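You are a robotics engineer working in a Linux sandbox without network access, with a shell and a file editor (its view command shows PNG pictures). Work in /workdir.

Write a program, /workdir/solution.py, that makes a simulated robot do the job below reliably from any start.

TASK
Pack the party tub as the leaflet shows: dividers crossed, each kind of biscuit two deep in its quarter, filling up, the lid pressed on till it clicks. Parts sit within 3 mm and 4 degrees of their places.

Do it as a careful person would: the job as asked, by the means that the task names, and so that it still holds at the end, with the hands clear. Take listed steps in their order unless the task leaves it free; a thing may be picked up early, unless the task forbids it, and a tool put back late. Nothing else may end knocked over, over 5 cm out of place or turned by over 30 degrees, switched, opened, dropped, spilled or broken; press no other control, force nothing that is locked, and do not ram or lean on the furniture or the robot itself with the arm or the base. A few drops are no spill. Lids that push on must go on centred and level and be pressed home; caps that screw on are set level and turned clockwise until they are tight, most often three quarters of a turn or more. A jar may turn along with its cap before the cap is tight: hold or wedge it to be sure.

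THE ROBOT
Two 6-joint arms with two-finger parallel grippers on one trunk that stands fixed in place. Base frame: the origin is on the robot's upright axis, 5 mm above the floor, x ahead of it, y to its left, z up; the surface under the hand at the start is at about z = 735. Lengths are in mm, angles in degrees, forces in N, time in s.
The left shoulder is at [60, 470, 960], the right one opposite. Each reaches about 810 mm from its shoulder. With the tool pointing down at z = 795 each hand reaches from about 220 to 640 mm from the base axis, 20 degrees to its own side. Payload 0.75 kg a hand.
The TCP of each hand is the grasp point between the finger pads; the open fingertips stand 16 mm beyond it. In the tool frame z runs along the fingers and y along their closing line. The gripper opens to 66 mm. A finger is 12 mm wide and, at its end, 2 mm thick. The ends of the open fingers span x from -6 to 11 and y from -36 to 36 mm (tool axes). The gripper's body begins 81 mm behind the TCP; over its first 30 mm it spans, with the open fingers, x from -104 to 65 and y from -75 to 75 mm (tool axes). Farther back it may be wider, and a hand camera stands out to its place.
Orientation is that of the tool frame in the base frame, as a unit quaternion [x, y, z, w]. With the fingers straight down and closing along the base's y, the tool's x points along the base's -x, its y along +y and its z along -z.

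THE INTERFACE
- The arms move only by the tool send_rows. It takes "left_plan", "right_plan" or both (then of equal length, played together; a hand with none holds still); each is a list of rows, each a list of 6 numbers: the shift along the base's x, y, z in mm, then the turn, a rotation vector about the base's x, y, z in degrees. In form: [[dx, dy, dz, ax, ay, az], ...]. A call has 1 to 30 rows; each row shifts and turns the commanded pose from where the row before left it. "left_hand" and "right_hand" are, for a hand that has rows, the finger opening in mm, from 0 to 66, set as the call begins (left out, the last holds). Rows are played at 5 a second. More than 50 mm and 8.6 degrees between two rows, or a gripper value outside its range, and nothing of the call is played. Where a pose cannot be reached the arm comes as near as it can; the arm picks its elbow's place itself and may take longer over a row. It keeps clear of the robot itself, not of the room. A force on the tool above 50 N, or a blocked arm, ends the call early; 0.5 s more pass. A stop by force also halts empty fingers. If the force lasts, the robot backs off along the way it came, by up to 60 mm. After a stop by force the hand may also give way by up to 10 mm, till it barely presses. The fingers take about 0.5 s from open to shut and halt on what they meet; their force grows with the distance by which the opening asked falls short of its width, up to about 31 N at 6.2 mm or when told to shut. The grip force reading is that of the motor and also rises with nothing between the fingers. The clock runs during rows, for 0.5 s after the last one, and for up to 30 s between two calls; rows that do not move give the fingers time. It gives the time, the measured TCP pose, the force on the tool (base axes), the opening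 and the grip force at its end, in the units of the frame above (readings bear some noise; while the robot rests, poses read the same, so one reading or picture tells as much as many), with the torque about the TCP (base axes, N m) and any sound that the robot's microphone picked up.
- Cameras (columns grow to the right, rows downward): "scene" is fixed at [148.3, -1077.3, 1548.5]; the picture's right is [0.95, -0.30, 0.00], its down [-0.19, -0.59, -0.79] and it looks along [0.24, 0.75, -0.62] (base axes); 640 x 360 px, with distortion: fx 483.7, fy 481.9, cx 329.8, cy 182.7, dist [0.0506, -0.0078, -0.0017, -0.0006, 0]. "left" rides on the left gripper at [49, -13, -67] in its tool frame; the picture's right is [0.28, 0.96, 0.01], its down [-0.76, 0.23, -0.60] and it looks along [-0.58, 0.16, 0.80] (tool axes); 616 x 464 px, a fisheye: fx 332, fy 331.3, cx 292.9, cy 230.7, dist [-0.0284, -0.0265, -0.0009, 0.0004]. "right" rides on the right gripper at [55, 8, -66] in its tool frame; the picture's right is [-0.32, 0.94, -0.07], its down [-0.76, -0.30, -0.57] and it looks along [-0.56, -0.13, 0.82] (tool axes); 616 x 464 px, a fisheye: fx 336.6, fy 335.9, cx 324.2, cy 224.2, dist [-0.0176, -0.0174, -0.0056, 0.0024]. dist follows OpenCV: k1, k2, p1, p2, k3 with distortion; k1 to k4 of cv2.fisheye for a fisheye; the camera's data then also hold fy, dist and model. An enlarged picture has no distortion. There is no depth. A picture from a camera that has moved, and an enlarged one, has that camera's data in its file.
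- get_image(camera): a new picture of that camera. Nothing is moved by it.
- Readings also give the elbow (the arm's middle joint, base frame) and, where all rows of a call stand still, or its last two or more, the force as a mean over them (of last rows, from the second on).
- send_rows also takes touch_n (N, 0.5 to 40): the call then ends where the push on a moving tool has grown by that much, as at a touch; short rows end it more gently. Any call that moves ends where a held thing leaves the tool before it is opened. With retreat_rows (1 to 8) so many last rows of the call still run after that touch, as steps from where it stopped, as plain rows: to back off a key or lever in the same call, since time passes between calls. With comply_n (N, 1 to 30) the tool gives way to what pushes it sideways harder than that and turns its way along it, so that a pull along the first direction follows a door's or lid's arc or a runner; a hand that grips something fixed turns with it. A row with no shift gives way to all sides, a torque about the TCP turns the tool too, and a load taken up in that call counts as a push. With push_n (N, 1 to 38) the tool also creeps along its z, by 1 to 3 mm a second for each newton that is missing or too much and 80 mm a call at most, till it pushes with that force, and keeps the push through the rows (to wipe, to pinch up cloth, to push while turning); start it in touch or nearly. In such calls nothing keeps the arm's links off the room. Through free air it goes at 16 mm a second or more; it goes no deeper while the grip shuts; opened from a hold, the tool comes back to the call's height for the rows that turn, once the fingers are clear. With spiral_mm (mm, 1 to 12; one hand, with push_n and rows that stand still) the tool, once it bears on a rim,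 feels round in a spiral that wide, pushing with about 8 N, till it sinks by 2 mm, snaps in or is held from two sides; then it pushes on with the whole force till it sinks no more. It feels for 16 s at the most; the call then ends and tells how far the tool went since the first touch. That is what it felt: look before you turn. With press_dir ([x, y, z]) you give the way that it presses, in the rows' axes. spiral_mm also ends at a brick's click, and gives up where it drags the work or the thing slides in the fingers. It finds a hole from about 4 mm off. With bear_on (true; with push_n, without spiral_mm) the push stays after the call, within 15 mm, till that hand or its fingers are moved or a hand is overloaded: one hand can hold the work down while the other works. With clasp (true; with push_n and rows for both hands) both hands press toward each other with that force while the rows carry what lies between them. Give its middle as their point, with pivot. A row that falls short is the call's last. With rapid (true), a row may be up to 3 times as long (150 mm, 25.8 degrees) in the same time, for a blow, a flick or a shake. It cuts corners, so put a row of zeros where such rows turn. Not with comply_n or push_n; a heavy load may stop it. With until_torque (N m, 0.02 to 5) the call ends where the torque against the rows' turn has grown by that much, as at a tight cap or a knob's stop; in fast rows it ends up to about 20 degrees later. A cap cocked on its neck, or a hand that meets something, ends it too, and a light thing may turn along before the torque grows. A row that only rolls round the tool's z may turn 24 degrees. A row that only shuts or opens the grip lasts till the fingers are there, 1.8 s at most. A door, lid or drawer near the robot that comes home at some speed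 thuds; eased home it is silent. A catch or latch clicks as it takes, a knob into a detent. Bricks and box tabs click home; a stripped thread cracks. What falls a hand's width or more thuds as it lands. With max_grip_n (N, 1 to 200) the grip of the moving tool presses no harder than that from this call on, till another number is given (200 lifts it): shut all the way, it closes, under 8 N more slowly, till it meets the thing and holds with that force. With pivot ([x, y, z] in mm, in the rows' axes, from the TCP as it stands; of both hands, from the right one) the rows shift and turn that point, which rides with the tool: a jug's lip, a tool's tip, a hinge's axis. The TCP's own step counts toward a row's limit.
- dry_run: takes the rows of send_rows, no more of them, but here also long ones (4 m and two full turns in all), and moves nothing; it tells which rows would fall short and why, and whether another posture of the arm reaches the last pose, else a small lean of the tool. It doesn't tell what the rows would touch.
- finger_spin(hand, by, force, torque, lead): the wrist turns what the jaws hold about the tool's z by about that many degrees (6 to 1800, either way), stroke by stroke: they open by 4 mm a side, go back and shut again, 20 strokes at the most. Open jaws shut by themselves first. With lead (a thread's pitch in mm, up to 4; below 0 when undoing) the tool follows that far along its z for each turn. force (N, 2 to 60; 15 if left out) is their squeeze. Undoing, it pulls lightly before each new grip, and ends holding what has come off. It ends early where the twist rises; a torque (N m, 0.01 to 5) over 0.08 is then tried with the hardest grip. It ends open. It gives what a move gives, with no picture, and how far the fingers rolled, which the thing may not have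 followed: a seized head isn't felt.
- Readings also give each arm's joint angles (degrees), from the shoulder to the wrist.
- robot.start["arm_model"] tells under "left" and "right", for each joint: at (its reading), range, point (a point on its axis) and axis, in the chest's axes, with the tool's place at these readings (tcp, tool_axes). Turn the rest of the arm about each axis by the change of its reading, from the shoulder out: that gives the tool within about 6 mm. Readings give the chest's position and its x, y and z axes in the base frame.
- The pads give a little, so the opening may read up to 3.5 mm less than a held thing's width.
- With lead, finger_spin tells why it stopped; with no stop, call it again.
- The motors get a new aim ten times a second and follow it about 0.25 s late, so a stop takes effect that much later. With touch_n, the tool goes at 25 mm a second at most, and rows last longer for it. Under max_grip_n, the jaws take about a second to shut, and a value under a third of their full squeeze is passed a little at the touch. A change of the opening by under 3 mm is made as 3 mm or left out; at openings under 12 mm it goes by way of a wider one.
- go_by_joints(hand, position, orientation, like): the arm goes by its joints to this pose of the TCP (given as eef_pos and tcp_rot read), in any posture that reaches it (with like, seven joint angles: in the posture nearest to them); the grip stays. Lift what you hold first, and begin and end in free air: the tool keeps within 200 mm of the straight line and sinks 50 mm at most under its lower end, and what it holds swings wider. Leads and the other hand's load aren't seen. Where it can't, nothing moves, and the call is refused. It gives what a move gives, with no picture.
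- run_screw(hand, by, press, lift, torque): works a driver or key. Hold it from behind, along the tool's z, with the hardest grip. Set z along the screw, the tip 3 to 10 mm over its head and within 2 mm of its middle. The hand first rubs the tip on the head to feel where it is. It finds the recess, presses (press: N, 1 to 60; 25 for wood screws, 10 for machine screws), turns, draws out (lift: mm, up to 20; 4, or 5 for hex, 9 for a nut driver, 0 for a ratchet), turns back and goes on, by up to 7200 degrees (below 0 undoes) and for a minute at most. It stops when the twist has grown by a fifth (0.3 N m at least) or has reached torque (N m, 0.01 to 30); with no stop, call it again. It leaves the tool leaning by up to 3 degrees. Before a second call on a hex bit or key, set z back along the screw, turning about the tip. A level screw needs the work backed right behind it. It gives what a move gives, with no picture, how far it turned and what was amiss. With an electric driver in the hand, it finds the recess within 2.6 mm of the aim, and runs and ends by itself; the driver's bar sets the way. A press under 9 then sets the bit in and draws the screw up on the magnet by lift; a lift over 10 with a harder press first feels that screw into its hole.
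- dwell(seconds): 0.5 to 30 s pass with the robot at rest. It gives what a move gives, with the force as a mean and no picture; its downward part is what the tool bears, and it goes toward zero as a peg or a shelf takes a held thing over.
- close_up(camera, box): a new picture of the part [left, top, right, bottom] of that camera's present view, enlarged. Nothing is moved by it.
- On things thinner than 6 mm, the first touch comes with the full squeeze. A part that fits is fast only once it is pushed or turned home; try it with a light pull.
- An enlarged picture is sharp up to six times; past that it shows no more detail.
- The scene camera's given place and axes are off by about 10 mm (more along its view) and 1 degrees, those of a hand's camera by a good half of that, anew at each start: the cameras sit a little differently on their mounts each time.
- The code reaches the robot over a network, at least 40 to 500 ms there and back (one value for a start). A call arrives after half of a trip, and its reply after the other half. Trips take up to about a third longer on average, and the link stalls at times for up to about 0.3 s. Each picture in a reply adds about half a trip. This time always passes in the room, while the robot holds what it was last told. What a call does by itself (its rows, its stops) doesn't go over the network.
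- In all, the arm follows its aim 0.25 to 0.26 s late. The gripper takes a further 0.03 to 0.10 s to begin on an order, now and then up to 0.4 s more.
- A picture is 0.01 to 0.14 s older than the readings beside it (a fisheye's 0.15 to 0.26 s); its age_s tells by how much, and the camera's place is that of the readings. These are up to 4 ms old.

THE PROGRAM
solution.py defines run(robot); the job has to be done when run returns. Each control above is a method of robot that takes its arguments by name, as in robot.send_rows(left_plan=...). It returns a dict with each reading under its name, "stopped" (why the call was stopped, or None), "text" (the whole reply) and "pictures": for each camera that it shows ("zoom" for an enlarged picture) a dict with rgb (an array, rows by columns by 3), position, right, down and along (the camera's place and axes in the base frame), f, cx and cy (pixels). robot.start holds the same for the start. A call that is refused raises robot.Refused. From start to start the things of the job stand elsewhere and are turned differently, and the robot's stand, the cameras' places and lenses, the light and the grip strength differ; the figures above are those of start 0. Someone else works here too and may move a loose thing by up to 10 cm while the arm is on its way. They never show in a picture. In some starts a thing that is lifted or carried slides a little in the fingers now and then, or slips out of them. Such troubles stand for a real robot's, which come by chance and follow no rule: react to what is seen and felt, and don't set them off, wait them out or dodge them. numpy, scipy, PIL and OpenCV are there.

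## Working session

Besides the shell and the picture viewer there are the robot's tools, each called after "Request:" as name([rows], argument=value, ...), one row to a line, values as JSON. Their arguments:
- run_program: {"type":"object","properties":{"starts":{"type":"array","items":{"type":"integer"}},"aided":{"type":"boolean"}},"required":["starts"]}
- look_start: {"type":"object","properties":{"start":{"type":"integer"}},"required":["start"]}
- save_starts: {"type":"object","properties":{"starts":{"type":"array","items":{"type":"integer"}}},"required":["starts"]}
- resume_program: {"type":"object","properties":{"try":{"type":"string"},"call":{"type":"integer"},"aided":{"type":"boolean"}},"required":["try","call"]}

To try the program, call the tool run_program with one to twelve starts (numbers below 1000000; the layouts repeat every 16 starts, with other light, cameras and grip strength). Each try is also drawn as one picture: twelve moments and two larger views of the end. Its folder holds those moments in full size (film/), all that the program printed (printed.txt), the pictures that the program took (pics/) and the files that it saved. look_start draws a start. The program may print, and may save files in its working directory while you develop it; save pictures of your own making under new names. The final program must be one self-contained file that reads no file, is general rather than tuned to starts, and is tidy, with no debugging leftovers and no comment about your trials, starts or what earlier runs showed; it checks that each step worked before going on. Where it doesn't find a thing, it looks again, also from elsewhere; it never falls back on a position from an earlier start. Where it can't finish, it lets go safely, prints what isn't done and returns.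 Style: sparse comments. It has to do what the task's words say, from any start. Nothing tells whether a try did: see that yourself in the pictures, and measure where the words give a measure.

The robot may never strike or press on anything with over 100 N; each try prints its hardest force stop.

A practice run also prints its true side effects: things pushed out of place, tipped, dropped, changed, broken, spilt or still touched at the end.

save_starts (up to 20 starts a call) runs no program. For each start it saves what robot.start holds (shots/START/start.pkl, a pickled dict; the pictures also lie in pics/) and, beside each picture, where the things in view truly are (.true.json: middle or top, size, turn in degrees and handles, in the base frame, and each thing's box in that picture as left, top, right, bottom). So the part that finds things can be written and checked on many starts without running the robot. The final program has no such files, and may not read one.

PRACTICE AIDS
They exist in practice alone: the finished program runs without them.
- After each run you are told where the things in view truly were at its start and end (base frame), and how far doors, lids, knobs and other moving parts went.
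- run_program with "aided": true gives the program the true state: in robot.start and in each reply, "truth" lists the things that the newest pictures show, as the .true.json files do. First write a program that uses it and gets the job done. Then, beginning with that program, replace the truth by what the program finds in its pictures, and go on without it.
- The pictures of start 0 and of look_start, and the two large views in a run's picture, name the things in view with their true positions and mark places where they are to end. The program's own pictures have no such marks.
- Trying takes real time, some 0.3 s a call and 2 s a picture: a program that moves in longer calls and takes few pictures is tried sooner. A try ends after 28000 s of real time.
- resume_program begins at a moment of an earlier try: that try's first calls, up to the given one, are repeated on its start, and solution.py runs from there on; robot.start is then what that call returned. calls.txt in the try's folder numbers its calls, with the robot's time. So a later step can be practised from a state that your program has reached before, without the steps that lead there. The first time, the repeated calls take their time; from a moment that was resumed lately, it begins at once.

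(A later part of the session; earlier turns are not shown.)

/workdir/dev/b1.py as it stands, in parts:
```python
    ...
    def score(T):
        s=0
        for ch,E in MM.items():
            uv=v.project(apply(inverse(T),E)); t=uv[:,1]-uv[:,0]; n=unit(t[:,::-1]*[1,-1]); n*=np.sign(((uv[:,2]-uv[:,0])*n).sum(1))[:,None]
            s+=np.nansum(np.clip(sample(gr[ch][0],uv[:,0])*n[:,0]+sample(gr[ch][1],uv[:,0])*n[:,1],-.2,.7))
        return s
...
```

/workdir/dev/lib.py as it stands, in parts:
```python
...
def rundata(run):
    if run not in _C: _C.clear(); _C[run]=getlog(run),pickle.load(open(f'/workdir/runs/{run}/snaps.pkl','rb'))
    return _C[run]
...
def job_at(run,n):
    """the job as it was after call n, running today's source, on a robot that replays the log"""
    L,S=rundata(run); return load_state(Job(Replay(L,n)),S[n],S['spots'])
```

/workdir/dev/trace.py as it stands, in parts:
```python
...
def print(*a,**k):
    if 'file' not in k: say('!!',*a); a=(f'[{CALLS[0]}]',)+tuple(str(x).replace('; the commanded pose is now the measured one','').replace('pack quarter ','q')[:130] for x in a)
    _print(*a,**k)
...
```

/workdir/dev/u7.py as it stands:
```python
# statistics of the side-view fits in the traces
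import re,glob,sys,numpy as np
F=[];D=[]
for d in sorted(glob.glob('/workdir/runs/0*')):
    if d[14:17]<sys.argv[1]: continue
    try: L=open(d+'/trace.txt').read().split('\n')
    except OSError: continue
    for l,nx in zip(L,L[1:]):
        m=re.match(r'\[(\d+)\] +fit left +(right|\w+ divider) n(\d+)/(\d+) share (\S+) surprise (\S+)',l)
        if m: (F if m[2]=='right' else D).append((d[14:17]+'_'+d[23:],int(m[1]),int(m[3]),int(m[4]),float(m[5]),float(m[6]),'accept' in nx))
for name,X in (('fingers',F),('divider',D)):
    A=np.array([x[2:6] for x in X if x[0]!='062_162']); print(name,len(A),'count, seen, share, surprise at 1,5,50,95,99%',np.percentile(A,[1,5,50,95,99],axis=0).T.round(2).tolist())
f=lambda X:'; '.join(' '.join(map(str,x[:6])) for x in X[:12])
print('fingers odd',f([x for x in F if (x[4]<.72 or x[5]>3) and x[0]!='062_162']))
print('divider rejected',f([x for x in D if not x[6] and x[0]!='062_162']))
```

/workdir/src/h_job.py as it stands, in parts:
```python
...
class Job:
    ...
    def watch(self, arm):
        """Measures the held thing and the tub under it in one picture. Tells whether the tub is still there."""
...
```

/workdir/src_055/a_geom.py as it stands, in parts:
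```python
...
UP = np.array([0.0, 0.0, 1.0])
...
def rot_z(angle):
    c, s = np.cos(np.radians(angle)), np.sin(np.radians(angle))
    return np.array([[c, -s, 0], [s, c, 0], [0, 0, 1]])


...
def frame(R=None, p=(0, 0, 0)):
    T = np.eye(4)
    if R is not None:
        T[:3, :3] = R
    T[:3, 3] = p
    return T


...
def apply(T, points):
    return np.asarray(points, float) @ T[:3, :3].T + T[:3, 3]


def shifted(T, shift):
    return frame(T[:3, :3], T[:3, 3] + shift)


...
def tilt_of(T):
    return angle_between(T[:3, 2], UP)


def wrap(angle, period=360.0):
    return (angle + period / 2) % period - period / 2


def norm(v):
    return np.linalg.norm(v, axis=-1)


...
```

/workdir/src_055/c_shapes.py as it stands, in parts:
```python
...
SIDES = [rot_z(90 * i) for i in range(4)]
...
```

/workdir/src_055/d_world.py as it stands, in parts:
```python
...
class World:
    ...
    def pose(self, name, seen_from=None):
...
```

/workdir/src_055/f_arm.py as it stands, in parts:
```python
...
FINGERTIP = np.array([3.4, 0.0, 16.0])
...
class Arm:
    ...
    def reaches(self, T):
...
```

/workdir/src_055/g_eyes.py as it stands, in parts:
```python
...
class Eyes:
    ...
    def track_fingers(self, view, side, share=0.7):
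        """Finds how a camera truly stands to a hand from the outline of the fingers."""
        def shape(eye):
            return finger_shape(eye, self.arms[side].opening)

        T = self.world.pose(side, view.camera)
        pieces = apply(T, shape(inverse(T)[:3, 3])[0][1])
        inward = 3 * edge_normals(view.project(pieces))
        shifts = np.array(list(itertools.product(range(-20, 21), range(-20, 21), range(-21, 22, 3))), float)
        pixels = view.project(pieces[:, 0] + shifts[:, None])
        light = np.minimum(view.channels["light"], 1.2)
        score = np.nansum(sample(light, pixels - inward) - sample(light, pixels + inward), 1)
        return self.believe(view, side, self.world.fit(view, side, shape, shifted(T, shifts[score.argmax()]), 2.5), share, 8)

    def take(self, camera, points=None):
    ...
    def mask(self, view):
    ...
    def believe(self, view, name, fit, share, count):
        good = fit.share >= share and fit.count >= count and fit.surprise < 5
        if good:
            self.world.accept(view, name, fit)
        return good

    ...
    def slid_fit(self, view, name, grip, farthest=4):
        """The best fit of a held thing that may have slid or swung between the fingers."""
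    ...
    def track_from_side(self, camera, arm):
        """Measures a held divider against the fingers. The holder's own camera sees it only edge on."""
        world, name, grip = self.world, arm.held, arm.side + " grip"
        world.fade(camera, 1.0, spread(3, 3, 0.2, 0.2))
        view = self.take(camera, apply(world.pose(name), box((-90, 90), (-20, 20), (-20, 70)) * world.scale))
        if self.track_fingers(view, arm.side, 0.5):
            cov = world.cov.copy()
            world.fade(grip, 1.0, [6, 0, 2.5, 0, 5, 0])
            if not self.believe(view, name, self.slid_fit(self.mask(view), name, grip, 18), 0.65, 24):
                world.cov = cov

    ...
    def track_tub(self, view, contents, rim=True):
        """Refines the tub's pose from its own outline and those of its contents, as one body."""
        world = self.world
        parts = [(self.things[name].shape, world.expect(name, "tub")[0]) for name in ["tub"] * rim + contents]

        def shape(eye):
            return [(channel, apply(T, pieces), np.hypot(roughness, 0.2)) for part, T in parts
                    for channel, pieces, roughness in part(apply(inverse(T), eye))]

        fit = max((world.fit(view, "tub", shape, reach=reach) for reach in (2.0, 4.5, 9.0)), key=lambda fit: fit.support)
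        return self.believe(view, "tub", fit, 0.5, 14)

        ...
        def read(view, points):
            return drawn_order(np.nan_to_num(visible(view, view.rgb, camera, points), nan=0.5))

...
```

```bash
cd /workdir; python3 - <<'E'
p='/workdir/src/g_eyes.py'; s=open(p).read()
old="""        return self.believe(view, side, self.world.fit(view, side, shape, shifted(T, shifts[score.argmax()]), 2.5), share, 8)
"""
new="""        fits = [self.world.fit(view, side, shape, shifted(T, shifts[(score * (norm(shifts) < radius)).argmax()]), 2.5)
                for radius in (7, 40)]
        fit = max(fits, key=lambda fit: fit.support - fit.surprise ** 2 / 2)
        return self.believe(view, side, fit, share if fit.surprise < 3 else 0.75, 8)
"""
assert s.count(old)==1; s=s.replace(old,new)
old="""            if not self.believe(view, name, self.slid_fit(self.mask(view), name, grip, 18), 0.65, 24):
"""
new="""            fit = self.slid_fit(self.mask(view), name, grip, 18)
            if not self.believe(view, name, fit, 0.65, np.clip(0.75 * fit.seen.sum(), 16, 24)):
"""
assert s.count(old)==1; s=s.replace(old,new)
old="""self.believe(view, "tub", fit, 0.5, 14)"""
new="""self.believe(view, "tub", fit, 0.5, np.clip(0.75 * fit.seen.sum(), 7, 14))"""
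assert s.count(old)==1; s=s.replace(old,new)
open(p,'w').write(s)
E
cat > dev/u8.py <<'E'
# replays the side view + own view with today's source; error of the held divider against truth in the tool's axes
exec(open('/workdir/dev/lib.py').read())
import re
np.set_printoptions(precision=1)
E=[]
for arg in sys.argv[1:]:
  pat,*only=arg.split('@')
  for d in sorted(glob.glob(f'/workdir/runs/{pat}*')):
    run=os.path.basename(d); L,S=rundata(run)
    for n in map(int,only) if only else [int(m) for m in re.findall(r'\[(\d+)\]    side',open(d+'/trace.txt').read())]:
        j=job_at(run,n-1); w=j.world; name=j.right.held; k=w.scale; C=frame(p=17*k*UP)
        F=[]; b0=j.eyes.believe
        def b(v,nm,f,*a): ok=b0(v,nm,f,*a); F.append(f"{nm[:3]} {f.count}/{f.seen.sum()} s{f.surprise:.1f}{'' if ok else ' NO'}"); return ok
        j.eyes.believe=b; j.watch_from_side=lambda a:j.eyes.track_from_side('left',a); j.watch(j.right)
        T=L[n+1][2].get('truth') or []; tub=[t for t in T if t['name']=='party tub']; dv=[t for t in T if t['name']=='tub divider']; e=None
        if tub and dv:
            tub=tub[0]; dv=max(dv,key=lambda t:t['centre'][2]); tr=(np.array(dv['centre'])-[*tub['centre'][:2],tub['foot_top_z'][0]])@rot_z(wrap(tub['yaw'],90))
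            e=((w.pose(name,'tub')@C)[:3,3]-tr)@w.pose('right','tub')[:3,:3]; E.append(e)
        if only or 'NO' in ''.join(F) or e is not None and abs(e[:2]).max()>2: print(run[:3],run[9:],n,' | '.join(F),e)
E=np.array(E); print(len(E),'mean',E.mean(0),'sd',E.std(0))
E
timeout 560 python3 dev/u8.py 062_start162@49@57@214@240@265 046_start114@72 050_start132@52 056_start146@59 045_start108@97; python3 - <<'E'
exec(open('/workdir/dev/lib.py').read())
j=job_at('062_start162',317); w=j.world; H=w.pose('right','lower divider'); print('hold',apply(H,FINGERTIP),tilt_of(H),j.right.barred_wrists)
for way in j.ways_up['lower divider']:
    for R in SIDES[::2]: print([int(j.right.reaches(T@frame(R)@H)) for T in way],(way[0]@frame(R)@H)[:3,3])
E
```

```text
062 162 49 rig 19/22 s0.8 | low 23/30 s0.6 | low 21/21 s2.0 | tub 12/13 s1.3 [-0.4  0.1  0.4]
062 162 57 rig 19/22 s0.7 | low 23/28 s0.7 | low 21/21 s1.6 | tub 12/13 s0.7 [-0.8 -0.1 -0.3]
062 162 214 rig 18/19 s0.4 | low 24/27 s0.3 | low 19/19 s1.4 | tub 12/13 s1.1 [ 0.1  0.3  2.0]
062 162 240 rig 18/19 s0.3 | low 25/27 s0.3 | low 17/19 s1.1 | tub 11/13 s0.7 [-0.3  0.4  1.4]
062 162 265 rig 19/22 s0.5 | low 24/27 s0.3 | low 17/19 s1.0 | tub 12/12 s1.3 [ 0.4 -0.1  1.6]
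046 114 72 rig 18/19 s0.8 | low 22/26 s0.3 | low 18/20 s1.8 | tub 13/13 s0.8 [ 0.9  0.2 -0.6]
050 132 52 rig 17/19 s0.6 | low 43/48 s0.4 | low 29/30 s0.7 | tub 33/33 s0.6 None
056 146 59 rig 14/19 s0.4 | low 27/29 s0.7 | low 31/32 s2.9 | tub 23/24 s0.6 None
045 108 97 rig 19/22 s0.4 | low 23/27 s0.3 | low 25/28 s0.5 | tub 30/32 s0.5 [ 0.6  0.9  0.0]
7 mean [ 0.1  0.2  0.6] sd [ 0.6  0.3  0.9]Traceback (most recent call last):
  File "<stdin>", line 2, in <module>
  File "<string>", line 58, in job_at
KeyError: 317
```

```bash
cd /workdir && ls && wc -l src/*.py && cat tools/build.sh && ls runs | tail -20
```

```text
__pycache__
data
dev
final_057.py
pics
runs
shots
solution.py
src
src_021
src_024pre
src_028
src_035post
src_041
src_049
src_055
start0
tools
view
    99 src/a_geom.py
   185 src/b_view.py
   129 src/c_shapes.py
   145 src/d_world.py
   227 src/e_search.py
   216 src/f_arm.py
   394 src/g_eyes.py
  1051 src/h_job.py
  2446 total
#!/bin/bash
# build.sh [extra files...]  -> solution.py
cd /workdir; python3 - "$@" <<'P'
import sys,glob
open('solution.py','w').write('\n\n'.join(open(f).read() for f in sorted(glob.glob('src/*.py'))+sys.argv[1:]))
P
python3 -m py_compile solution.py && wc -l solution.py
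057_start152
057_start153
057_start154
057_start155
057_start156
057_start157
057_start158
057_start159
057_start160
057_start161
058_start150
059_start158
060_start158
061_start151
062_start162
062_start163
062_start165
062_start168
062_start173
062_start174
```

```bash
cd /workdir && sed -n 1,420p src/h_job.py
```

```text
# ---------------------------------------------------------------- the job

CLEAR_HEIGHT = 92.0
HARDEST_PRESS = 43.0
PAD_GIVE = 1.1
LAYER_TOLERANCES = 1.8, 2.0
DIVIDER_SPANS = 0.8, 6.0
# the loaded hand swings outward as it comes down
LID_DRIFT = np.array([0.7, 0.2, 0.0])
GROUND = np.stack(np.mgrid[180:620:2.0, -480:320:2.0, 0:1], -1)[:, :, 0]


def cheapest(options, surcharge, what):
    """The best plan of these (cost, *plan); the slow surcharge is worked out only where it may matter."""
    least, best = np.inf, None
    for cost, *plan in sorted(options, key=lambda option: option[0]):
        if cost >= least:
            break
        cost += surcharge(*plan)
        if cost < least:
            least, best = cost, plan
    if best is None:
        raise Failed(f"{what} is out of reach")
    return best


def depth_in(points, spot):
    """How far a spot lies inside the outline round these points, seen from above."""
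    return cv2.pointPolygonTest(cv2.convexHull(np.float32(points)[:, :2].copy()), (spot[0], spot[1]), True)


class Job:
    def __init__(self, robot):
        self.world = World(robot.start)
        self.arms = {side: Arm(robot, self.world, side) for side in SHOULDERS}
        self.left, self.right = self.arms["left"], self.arms["right"]
        self.eyes = Eyes(robot, self.world, self.arms)
        self.order = None
        self.spots = []
        self.decoys = []
        self.fitted = []
        self.stacks = [[] for _ in QUARTERS]
        self.unchecked = set()
        self.last_seen = None
        self.last_used = self.right
        self.flip = 0
        self.ways_up = {}
        self.seatings = Counter()
        self.fumbles = 0
        self.packing_steps = iter(range(140))

    # ------------------------------------------------------------ getting about

    def place(self, name, offset=(0, 0, 0)):
        return apply(self.world.pose(name), np.array(offset) * self.world.scale)

    def on_table(self, x, y, height=0.0):
        return np.array([x, y, self.world.pose("table")[2, 3] + height])

    def other(self, arm):
        return self.left if arm is self.right else self.right

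    def holder(self):
        return next((arm for arm in self.arms.values() if arm.held), None)

    def nearest_arm(self, point):
        return min(self.arms.values(), key=lambda arm: norm(point - SHOULDERS[arm.side]))

    def raised(self, T):
        lowest = min(apply(T, FINGERTIP)[2], apply(T, HAND_CORNERS)[:, 2].min())
        return shifted(T, UP * max(self.on_table(0, 0, CLEAR_HEIGHT)[2] - lowest, 0))

    def rise(self, arm):
        T = self.raised(arm.pose)
        if T[2, 3] > arm.pose[2, 3] + 8:
            arm.go(shifted(arm.pose, 4 * UP), shifted(arm.pose, 8 * UP), T, step=12)

    def park(self, arm):
        T = frame(pointing(0), SHOULDERS[arm.side] + [260, 0, 20])
        if norm(difference(T, arm.pose)[:3]) > 40:
            self.rise(arm)
            arm.go(shifted(arm.pose, UP * max(T[2, 3] - 60 - arm.pose[2, 3], 0) / 2), T)

    def travel(self, arm, T, **options):
        """Goes to a pose over the top of everything, with the other arm out of the way."""
        self.last_used = arm
        if norm(T[:2, 3] - arm.pose[:2, 3]) < 15 and norm(difference(T, arm.pose)[3:]) < 8:
            return arm.go(T, step=12, **options)
        if np.sign(SHOULDERS[arm.side][1]) * (T[1, 3] - self.other(arm).pose[1, 3]) < 380:
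            self.park(self.other(arm))
        self.rise(arm)
        arm.go(self.raised(T), T, **options)

    def viewpoint(self, arm, R, target, distance, aside=0.0, ahead=0.27):
        """The tool's pose that has a target in the part of the camera's view that the fingers leave free."""
        eye = self.world.pose(arm.side + " camera", arm.side)[:3, 3]
        ray = unit(np.array([-ahead, (-0.45 * np.sign(eye[1]) if arm.held else aside) - eye[1] / 170, 1.0]))
        return frame(R, target - R @ (eye + distance * ray)), R @ ray

    def aim(self, arm, target, distance, heading=None, pitch=0):
        """Looks down at a point."""
        wanted, fuss = (arm.bearing(target), 0.04) if heading is None else (heading, 0.5)
        options = [(lean + fuss * abs(turn), self.viewpoint(arm, pointing(wanted + turn, lean), target, distance)[0])
                   for lean, turn in itertools.product(range(pitch, 50, 5), range(-120, 121, 30))]
        self.travel(arm, *cheapest(options, arm.barrier, "a viewpoint"), opening=None if arm.held else 66)

    def peek(self, arm, target, direction, distance=185):
        """Looks at a point along about this direction."""
        options = []
        for turn, lean, aside in itertools.product(range(-120, 121, 20), range(-30, 31, 10), (-0.35, 0, 0.35)):
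            T, ray = self.viewpoint(arm, pointing(arm.bearing(target) + turn, lean), target, distance, aside)
            options.append((angle_between(ray, direction) + abs(turn) / 20 + abs(lean) / 5 + 10 * abs(aside), T))
        self.travel(arm, *cheapest(options, arm.barrier, "a viewpoint"), opening=66)

    def locate(self, arm, name):
        """Finds the tub or the lid again, from ever farther off."""
        for distance, x, y in ((230, 0, 0), (320, 0, 0), (320, 0, -110), (320, 0, 110), (320, 100, 0), (320, -70, 0)):
            self.aim(arm, self.place(name) + [x, y, 20], distance)
            if self.eyes.find(self.eyes.look(arm.side), name):
                return
        raise Failed(f"the {name} is no longer to be seen")

    # ------------------------------------------------------------ looking the table over

    def tour(self):
        """Pictures of the whole table, the likeliest parts first."""
        for x in (380, 500, 270):
            for arm, ys in ((self.right, (-90, -250, -410, -570)), (self.left, (300, 150, 0))):
                for y in ys:
                    self.aim(arm, self.on_table(x, y), 330, 0, -10)
                    yield self.eyes.look(arm.side), y == 0

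    def take_stock(self, view):
        """Notes the biscuits, and what else has their colours and might later be taken for a lost one."""
        self.eyes.notice_biscuits(view, (0.5, 0.4))
        below = self.world.pose(view.camera)[:3, 3]
        self.decoys += [(kind, point) for kind in KINDS for point in self.eyes.blobs(view, kind, [], below, 330)]

    def survey(self):
        eyes, tubs = self.eyes, []
        for side, arm in self.arms.items():
            if not eyes.track_fingers(eyes.lenses[side], side):
                self.aim(arm, self.on_table(380, SHOULDERS[side][1] / 4), 300, 0)
                if not eyes.track_fingers(eyes.take(side), side):
                    raise Failed(f"the {side} camera does not show the fingers")
        for view, round_done in self.tour():
            below = self.world.pose(view.camera)[:3, 3]
            if "lid" not in eyes.things:
                any(score > 0.6 and eyes.adopt(view, "lid", LID, T, 0.75, 40)
                    for score, T in eyes.candidates(view, LID, below, 350, 2))
            elif norm((self.place("lid") - below)[:2]) < 300:
                eyes.find(view, "lid")
            self.take_stock(view)
            tubs += eyes.candidates(view, TUB, below, 350, 6)
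            if round_done and "lid" in eyes.things and eyes.loose and self.pick_out_tub(tubs):
                return
        raise Failed("the tub, its lid and the biscuits were not all found")

    def pick_out_tub(self, candidates):
        tried = []
        for _, T in sorted(candidates, key=lambda candidate: -candidate[0]):
            centre = T[:3, 3]
            if (len(tried) == 4 or norm(centre - self.place("lid")) < 130
                    or any(norm(centre - other) < 60 for other in tried)
                    or any(norm(centre - self.place(name)) < 85 for name in self.eyes.loose)):
                continue
            tried.append(centre)
            arm = self.nearest_arm(centre)
            self.aim(arm, centre + 20 * UP, 230)
            view = self.eyes.look(arm.side)
            for _, near in self.eyes.candidates(view, TUB, centre, 110, 3):
                if self.eyes.adopt(view, "tub", TUB, frame(rot_z(wrap(yaw_of(near), 90)), near[:3, 3]), 0.7, 32):
                    return True
        return False

    def find_clear_spots(self):
        """Notes where a biscuit could be set down. Only near and behind the things is there sure to be table."""
        eyes, maps = self.eyes, []
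        self.last_seen = np.mean([self.place(name) for name in eyes.loose], 0)
        for target in (self.last_seen, self.on_table(310, -10), self.place("tub", (30, 30, 0))):
            arm = self.nearest_arm(target)
            self.aim(arm, target, 330, 0, -10)
            view = eyes.look(arm.side)
            self.take_stock(view)
            maps.append(np.nan_to_num(eyes.clutter(view, GROUND + self.on_table(0, 0, 5)), nan=1.0))
        tray = [self.place(name) for name in eyes.loose]
        self.decoys = [(kind, point) for kind, point in self.decoys if depth_in(tray, point) < -40 and not eyes.in_tub(point, 10)]
        bare = np.all([norm((GROUND - spot)[..., :2]) > 29 for spot in tray], 0)
        disc = norm(np.mgrid[-15:16, -15:16].T) < 15
        clutter = np.min([ndimage.convolve(seen * bare, disc / disc.sum())[::4, ::4] for seen in maps], 0)
        table = np.concatenate([spot + ring(25, 0, 8) for spot in tray]
                               + [self.place(name, around([[75, 75, 0]], 4)) for name in ("tub", "lid")])
        table = np.r_[table, table + [80, 0, 0]]
        self.spots = [(500 * mess + 10 * (-45 < depth_in(tray, spot) < -8) + max(-depth_in(table, spot), 0) / 2,
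                       spot + TRAY_FLOOR * UP * (depth_in(tray, spot) > -30))
                      for spot, mess in zip(GROUND[::4, ::4].reshape(-1, 3), clutter.ravel())
                      if mess < 0.15 and depth_in(table, spot) > -25 and not eyes.within("lid", spot, 30)]

    def read_leaflet(self):
        for across, pitch, distance in ((-40, 40, 400), (100, 40, 400), (-160, 35, 360), (220, 35, 360)):
            target = self.place("tub", (370, across, 110))
            arm = self.nearest_arm(self.place("tub", (0, across, 0)))
            self.aim(arm, target, distance, yaw_of(self.world.pose("tub")), pitch)
            self.order = self.eyes.read_leaflet(arm.side)
            if self.order:
                return
        raise Failed("the leaflet could not be read")

    # ------------------------------------------------------------ taking and letting go

    def note_hold(self, arm, name, widths, play, middle=(0, 0, 0), face=None):
        """Checks a grip. The fingers have centred the thing and turned the face with this normal square to themselves."""
        if arm.opening > widths[1] or not arm.feels(widths[0]):
            arm.grip(max(arm.opening, widths[1]) + 4)
            self.fumble(name, f"the fingers missed the {name}")
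        arm.held, arm.span, grip, self.fumbles = name, arm.opening, arm.side + " grip", 0
        self.world.link(grip, arm.side, frame(p=FINGERTIP - 6 * UP), np.zeros(6))
        T, middle = self.world.pose(name, grip), np.array(middle) * self.world.scale
        R = T[:3, :3]
        if face is not None:
            R = rot(np.degrees(np.cross(R @ face, [0, np.sign(R[1] @ face), 0]))) @ R
        self.world.link(name, grip, frame(R, apply(T, middle) * [1, 0, 1] - R @ middle), play)

    def lift(self, arm, way):
        """Lifts a wide part, first drawing it this way out from under the robot's platform if need be."""
        points = self.place(arm.held, np.concatenate(self.eyes.things[arm.held].bodies))
        nearest = points[abs(points[:, 1]) < PLATFORM_HALF + 12, 0].min(initial=np.inf)
        out = way / max(abs(way[0]), 0.5) * np.sign(way[0]) * max(PLATFORM_FRONT + 14 - nearest, 0)
        height = 80 if points[:, 0].min() > PLATFORM_FRONT + 55 else PLATFORM_TOP + 30 - points[:, 2].min()
        shifts = 3 * UP, out + 7 * UP, out + 25 * UP, out + height * UP
        self.ways_up.setdefault(arm.held, []).append([shifted(self.world.pose(arm.held), shift) for shift in shifts])
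        *low, high = (shifted(arm.pose, shift) for shift in shifts)
        arm.go(*low, step=5)
        arm.go(high, step=12)

    def let_go(self, arm, opening):
        arm.held = None
        arm.grip(opening)
        self.rise(arm)

    def note_loss(self, name):
        """Forgets how a thing lies that has fallen or been disturbed."""
        if kind_of(name) in KINDS:
            self.last_seen = self.on_table(*self.place(name)[:2], 15)
            self.eyes.loose.discard(name)
            self.stacks = [[other for other in stack if other != name] for stack in self.stacks]
        else:
            self.eyes.stand(name, FALLEN_LID if name == "lid" else divider(SLOTS[name], "pale"), self.world.pose(name))

    def fumble(self, name, problem):
        self.fumbles += 1
        self.note_loss(name)
        raise Failed(problem)

    def put_down(self, arm):
        """Frees a hand: a biscuit goes to a clear spot, another part back to where it first stood."""
        name = arm.held
        if kind_of(name) in KINDS:
            return self.set_down(arm)
        holds = [frame(R) @ self.world.pose(arm.side, name) for R in SIDES[::1 + (name in SLOTS)]]
        high, *low = cheapest([(100 * rank, *(T @ hold for T in way[::-1])) for rank, way in enumerate(self.ways_up[name])
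                               for hold in holds if tilt_of(way[0] @ hold) > 135], partial(self.effort, arm), f"the place of the {name}")
        self.travel(arm, high, within=2)
        arm.glide(*low, step=6)
        self.note_loss(name)
        self.let_go(arm, arm.opening + 16)

    def contents(self):
        return self.fitted + [stack[-1] for stack in self.stacks if stack]

    def watch_from_side(self, holder):
        """Has the other hand look at the face of a divider over the tub, from well clear of the holder."""
        arm, seat, options = self.other(holder), self.divider_seat(holder.held, 0, 60), []
        for turn, lean, distance in itertools.product(range(-90, 91, 10), range(10, 26, 5), range(400, 641, 40)):
            T, ray = self.viewpoint(arm, pointing(arm.bearing(seat[:3, 3]) + turn, lean), seat[:3, 3], distance, ahead=0.8)
            options.append((distance / 10 + abs(turn) / 10 + 15 / (abs(ray @ seat[:3, 1]) + 0.01)
                            + norm(T[:3, 3] - arm.pose[:3, 3]) / 40, T))
        arm.go(*cheapest(options, arm.barrier, "a viewpoint"), opening=66)
        self.eyes.track_from_side(arm.side, holder)

    def watch(self, arm):
        """Measures the held thing and the tub under it in one picture. Tells whether the tub is still there."""
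        if arm.held in SLOTS and self.world.pose(arm.held, "tub")[2, 3] > 25:
            self.watch_from_side(arm)
        view = self.eyes.look(arm.side)
        if not self.eyes.track_held(view, arm) and arm.held not in SLOTS:
            raise Failed(f"the {arm.held} has shifted in the fingers")
        self.world.fade("tub", 1.0, spread(0.8, 0, 0, 0.4))
        return self.eyes.track_tub(view, self.contents(), arm.held != "lid")

    def hover(self, arm, target, **options):
        """Holds a thing at a pose over the tub until a picture of both confirms it."""
        for _ in range(4):
            if angle_between(target()[:3, 2], arm.pose[:3, 2]) > 12 and not arm.reaches(target()):
                break
            self.travel(arm, target(), within=1.6, **options)
            if not self.watch(arm):
                self.locate(self.other(arm) if arm.held == "lid" else arm, "tub")
            elif arm.miss(target(), **options) < 3.5:
                return
        raise Failed(f"the {arm.held} could not be lined up with the tub")

    def look_into_tub(self, arm, towards):
        """Measures the tub and its contents from above. Returns the parts that are about where they should be."""
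        self.world.fade("tub", 1.0, spread(1.5, 0, 0, 0.7))
        for _ in range(2):
            self.aim(arm, self.place("tub", (*towards, 20)), 185, pitch=-10)
            view = self.eyes.look(arm.side)
            if arm.held:
                self.eyes.track_held(view, arm)
            if self.eyes.find(view, "tub") or self.eyes.track_tub(view, self.fitted):
                return [name for name in self.contents() if self.eyes.track(view, name)]
            self.locate(arm, "tub")
        raise Failed("the tub cannot be made out")

    def room(self, T, opening, skip=None):
        """The least gap between the hand at this pose and the table or the parts on it."""
        world, k = self.world, self.world.scale
        points, corners = apply(T, finger_points(opening)), apply(T, HAND_CORNERS)

        def seen_from(name):
            local = apply(inverse(world.pose(name)), points) / k
            return *abs(local[:, :2].T), local[:, 2]

        gaps = [np.max([x - DIVIDER_HALF, y - 1.5, 3 * (z - DIVIDER_HEIGHT), -z], 0).min()
                for x, y, z in map(seen_from, SLOTS.keys() & self.eyes.things.keys() - {skip})]
        x, y, z = seen_from("tub")
        wall = TUB_FOOT_HALF - 1.25 + (TUB_HALF - TUB_FOOT_HALF) * z / TUB_HEIGHT
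        gaps.append(np.maximum(abs(np.maximum(x, y) - wall) - 1.25, 3 * (z - TUB_HEIGHT)).min())
        if min(gaps) < -0.6 or z.min() < -1.5:
            return -np.inf
        gaps += [z.min()] + [self.eyes.biscuit_gap(name, points) for name in self.eyes.loose.union(*self.stacks) - {skip}]
        x, y, z = seen_from("lid")
        gaps.append(np.maximum(np.hypot(x, y) - KNOB_RADIUS, z - KNOB_TOP).min())
        for name, top in (("tub", TUB_HEIGHT), ("lid", BOARD_TOP + KNOB_TOP)):
            over = abs(apply(inverse(world.pose(name)), corners)[:, :2]).max(1) < TUB_HALF * k + 25
            gaps.append((corners[:, 2] - self.on_table(0, 0)[2] - np.where(over, top, 14) * k).min())
        return min(gaps)

    def squeeze(self, T, opening, skip):
        """The cost of a tight place for the hand."""
        return 10 * max(2.0 - self.room(T, opening, skip), 0)

    # ------------------------------------------------------------ dividers

    def side_views(self, T):
        """Pictures of a divider at about this pose from either side, first from the one away from the lid."""
        centre, heading = T[:3, 3], wrap(yaw_of(T), 180)
        across = rot_z(heading)[:, 1]
        across = across * np.sign(across @ (centre - self.place("lid")))
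        for side in (1, -1):
            self.aim(self.right, centre + 75 * side * across + 17 * UP, 210, heading)
            yield self.eyes.look("right", centre + ring(115, 17, 12))

    def beyond_lid(self, turn=0):
        away = unit((self.place("lid") - self.place("tub")) * [1, 1, 0])
        return self.place("lid") + 150 * rot_z(turn) @ away

    def find_divider(self, name):
        """Looks for a divider that stands on the board beside the lid. Tells whether it is there."""
        eyes, arm = self.eyes, self.right
        guesses = [self.place(name)] if name in eyes.things else []
        for guess in guesses + [self.beyond_lid(turn) for turn in (0, 50, -50, 110, -110)]:
            guess = np.maximum(guess, [230, -np.inf, 0])
            self.aim(arm, guess, 280, 0)
            for T in eyes.divider_lines(eyes.look(arm.side), guess, 150):
                if any(eyes.identify_divider(view, T[:3, 3], name) for view in self.side_views(T)):
                    return True
        return False

    def find_fallen_divider(self, name):
        """Looks for a divider, however it lies, between the board and the tub. Tells whether it is there."""
        eyes, arm, (other,) = self.eyes, self.right, set(SLOTS) - {name}
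        if other not in self.fitted and not self.find_divider(other):
            eyes.things.pop(other, None)
        stops = np.linspace(self.beyond_lid(), self.place("tub"), 4)
        for slant, (x, y, _) in itertools.product([-UP, *ring(0.5, -1, 3)], stops[[1, 2, 3, 0]]):
            stop = self.on_table(max(x, 260), y, 15)
            self.peek(arm, stop, unit(slant), 270)
            if eyes.spot_divider(eyes.look(arm.side), name, other, stop) and all(
                    eyes.track(view, name, 0.76, 22) for view in self.side_views(self.world.pose(name))):
                return True
        return False

    def divider_seat(self, name, flip, height=0.0):
        turn = 90 * (SLOTS[name] > 0) + flip
        return self.world.pose("tub") @ frame(rot_z(turn), (TUB_FLOOR * self.world.scale + height) * UP)

    def effort(self, arm, *poses):
        """A cost for how far the wrist has to twist for these poses, endless if one is out of reach."""
        return arm.barrier(*poses) + sum(abs(self.world.joints_for(arm.side, T)[5]) for T in poses) / 35

    def way_round(self, name, hold):
        """(effort, flip) for the better way to seat a divider in this hold."""
        return min((self.effort(self.right, self.divider_seat(name, flip) @ hold), flip) for flip in (0, 180))

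    def seating_holds(self, name, turns, least_pitch):
        """(cost, hold) on a divider's top edge; beyond the slot, so that the camera keeps it in view."""
        tips = [22, 0, DIVIDER_HEIGHT * self.world.scale - 13]
        for turn, pitch in itertools.product(turns, range(least_pitch, 31, 5)):
            hold = tips_at(pointing(turn, pitch), rot_z(turn) @ tips)
            yield abs(pitch) + self.way_round(name, hold)[0], hold

    def take_upright(self, name):
        world, arm = self.world, self.right
        hold, = cheapest(self.seating_holds(name, (0, 180), -20),
                         lambda T: self.effort(arm, world.pose(name) @ T) + self.squeeze(world.pose(name) @ T, 3, name), f"the {name}")

        def grasp(height):
            return shifted(world.pose(name) @ hold, height * UP)

        self.travel(arm, grasp(30), within=2, opening=20)
        if not self.eyes.track(self.eyes.look(arm.side), name, 0.45, 8):
            raise Failed(f"the {name} has moved")
        arm.go(grasp(20), within=1.5)
        arm.go(grasp(0), within=1.2, step=5)
        self.eyes.track(self.eyes.look(arm.side), name, 0.45, 6)
        if arm.miss(grasp(0)) > 1.2:
            arm.go(grasp(0), within=1.2)
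        arm.grip(0, FULL_GRIP)
```

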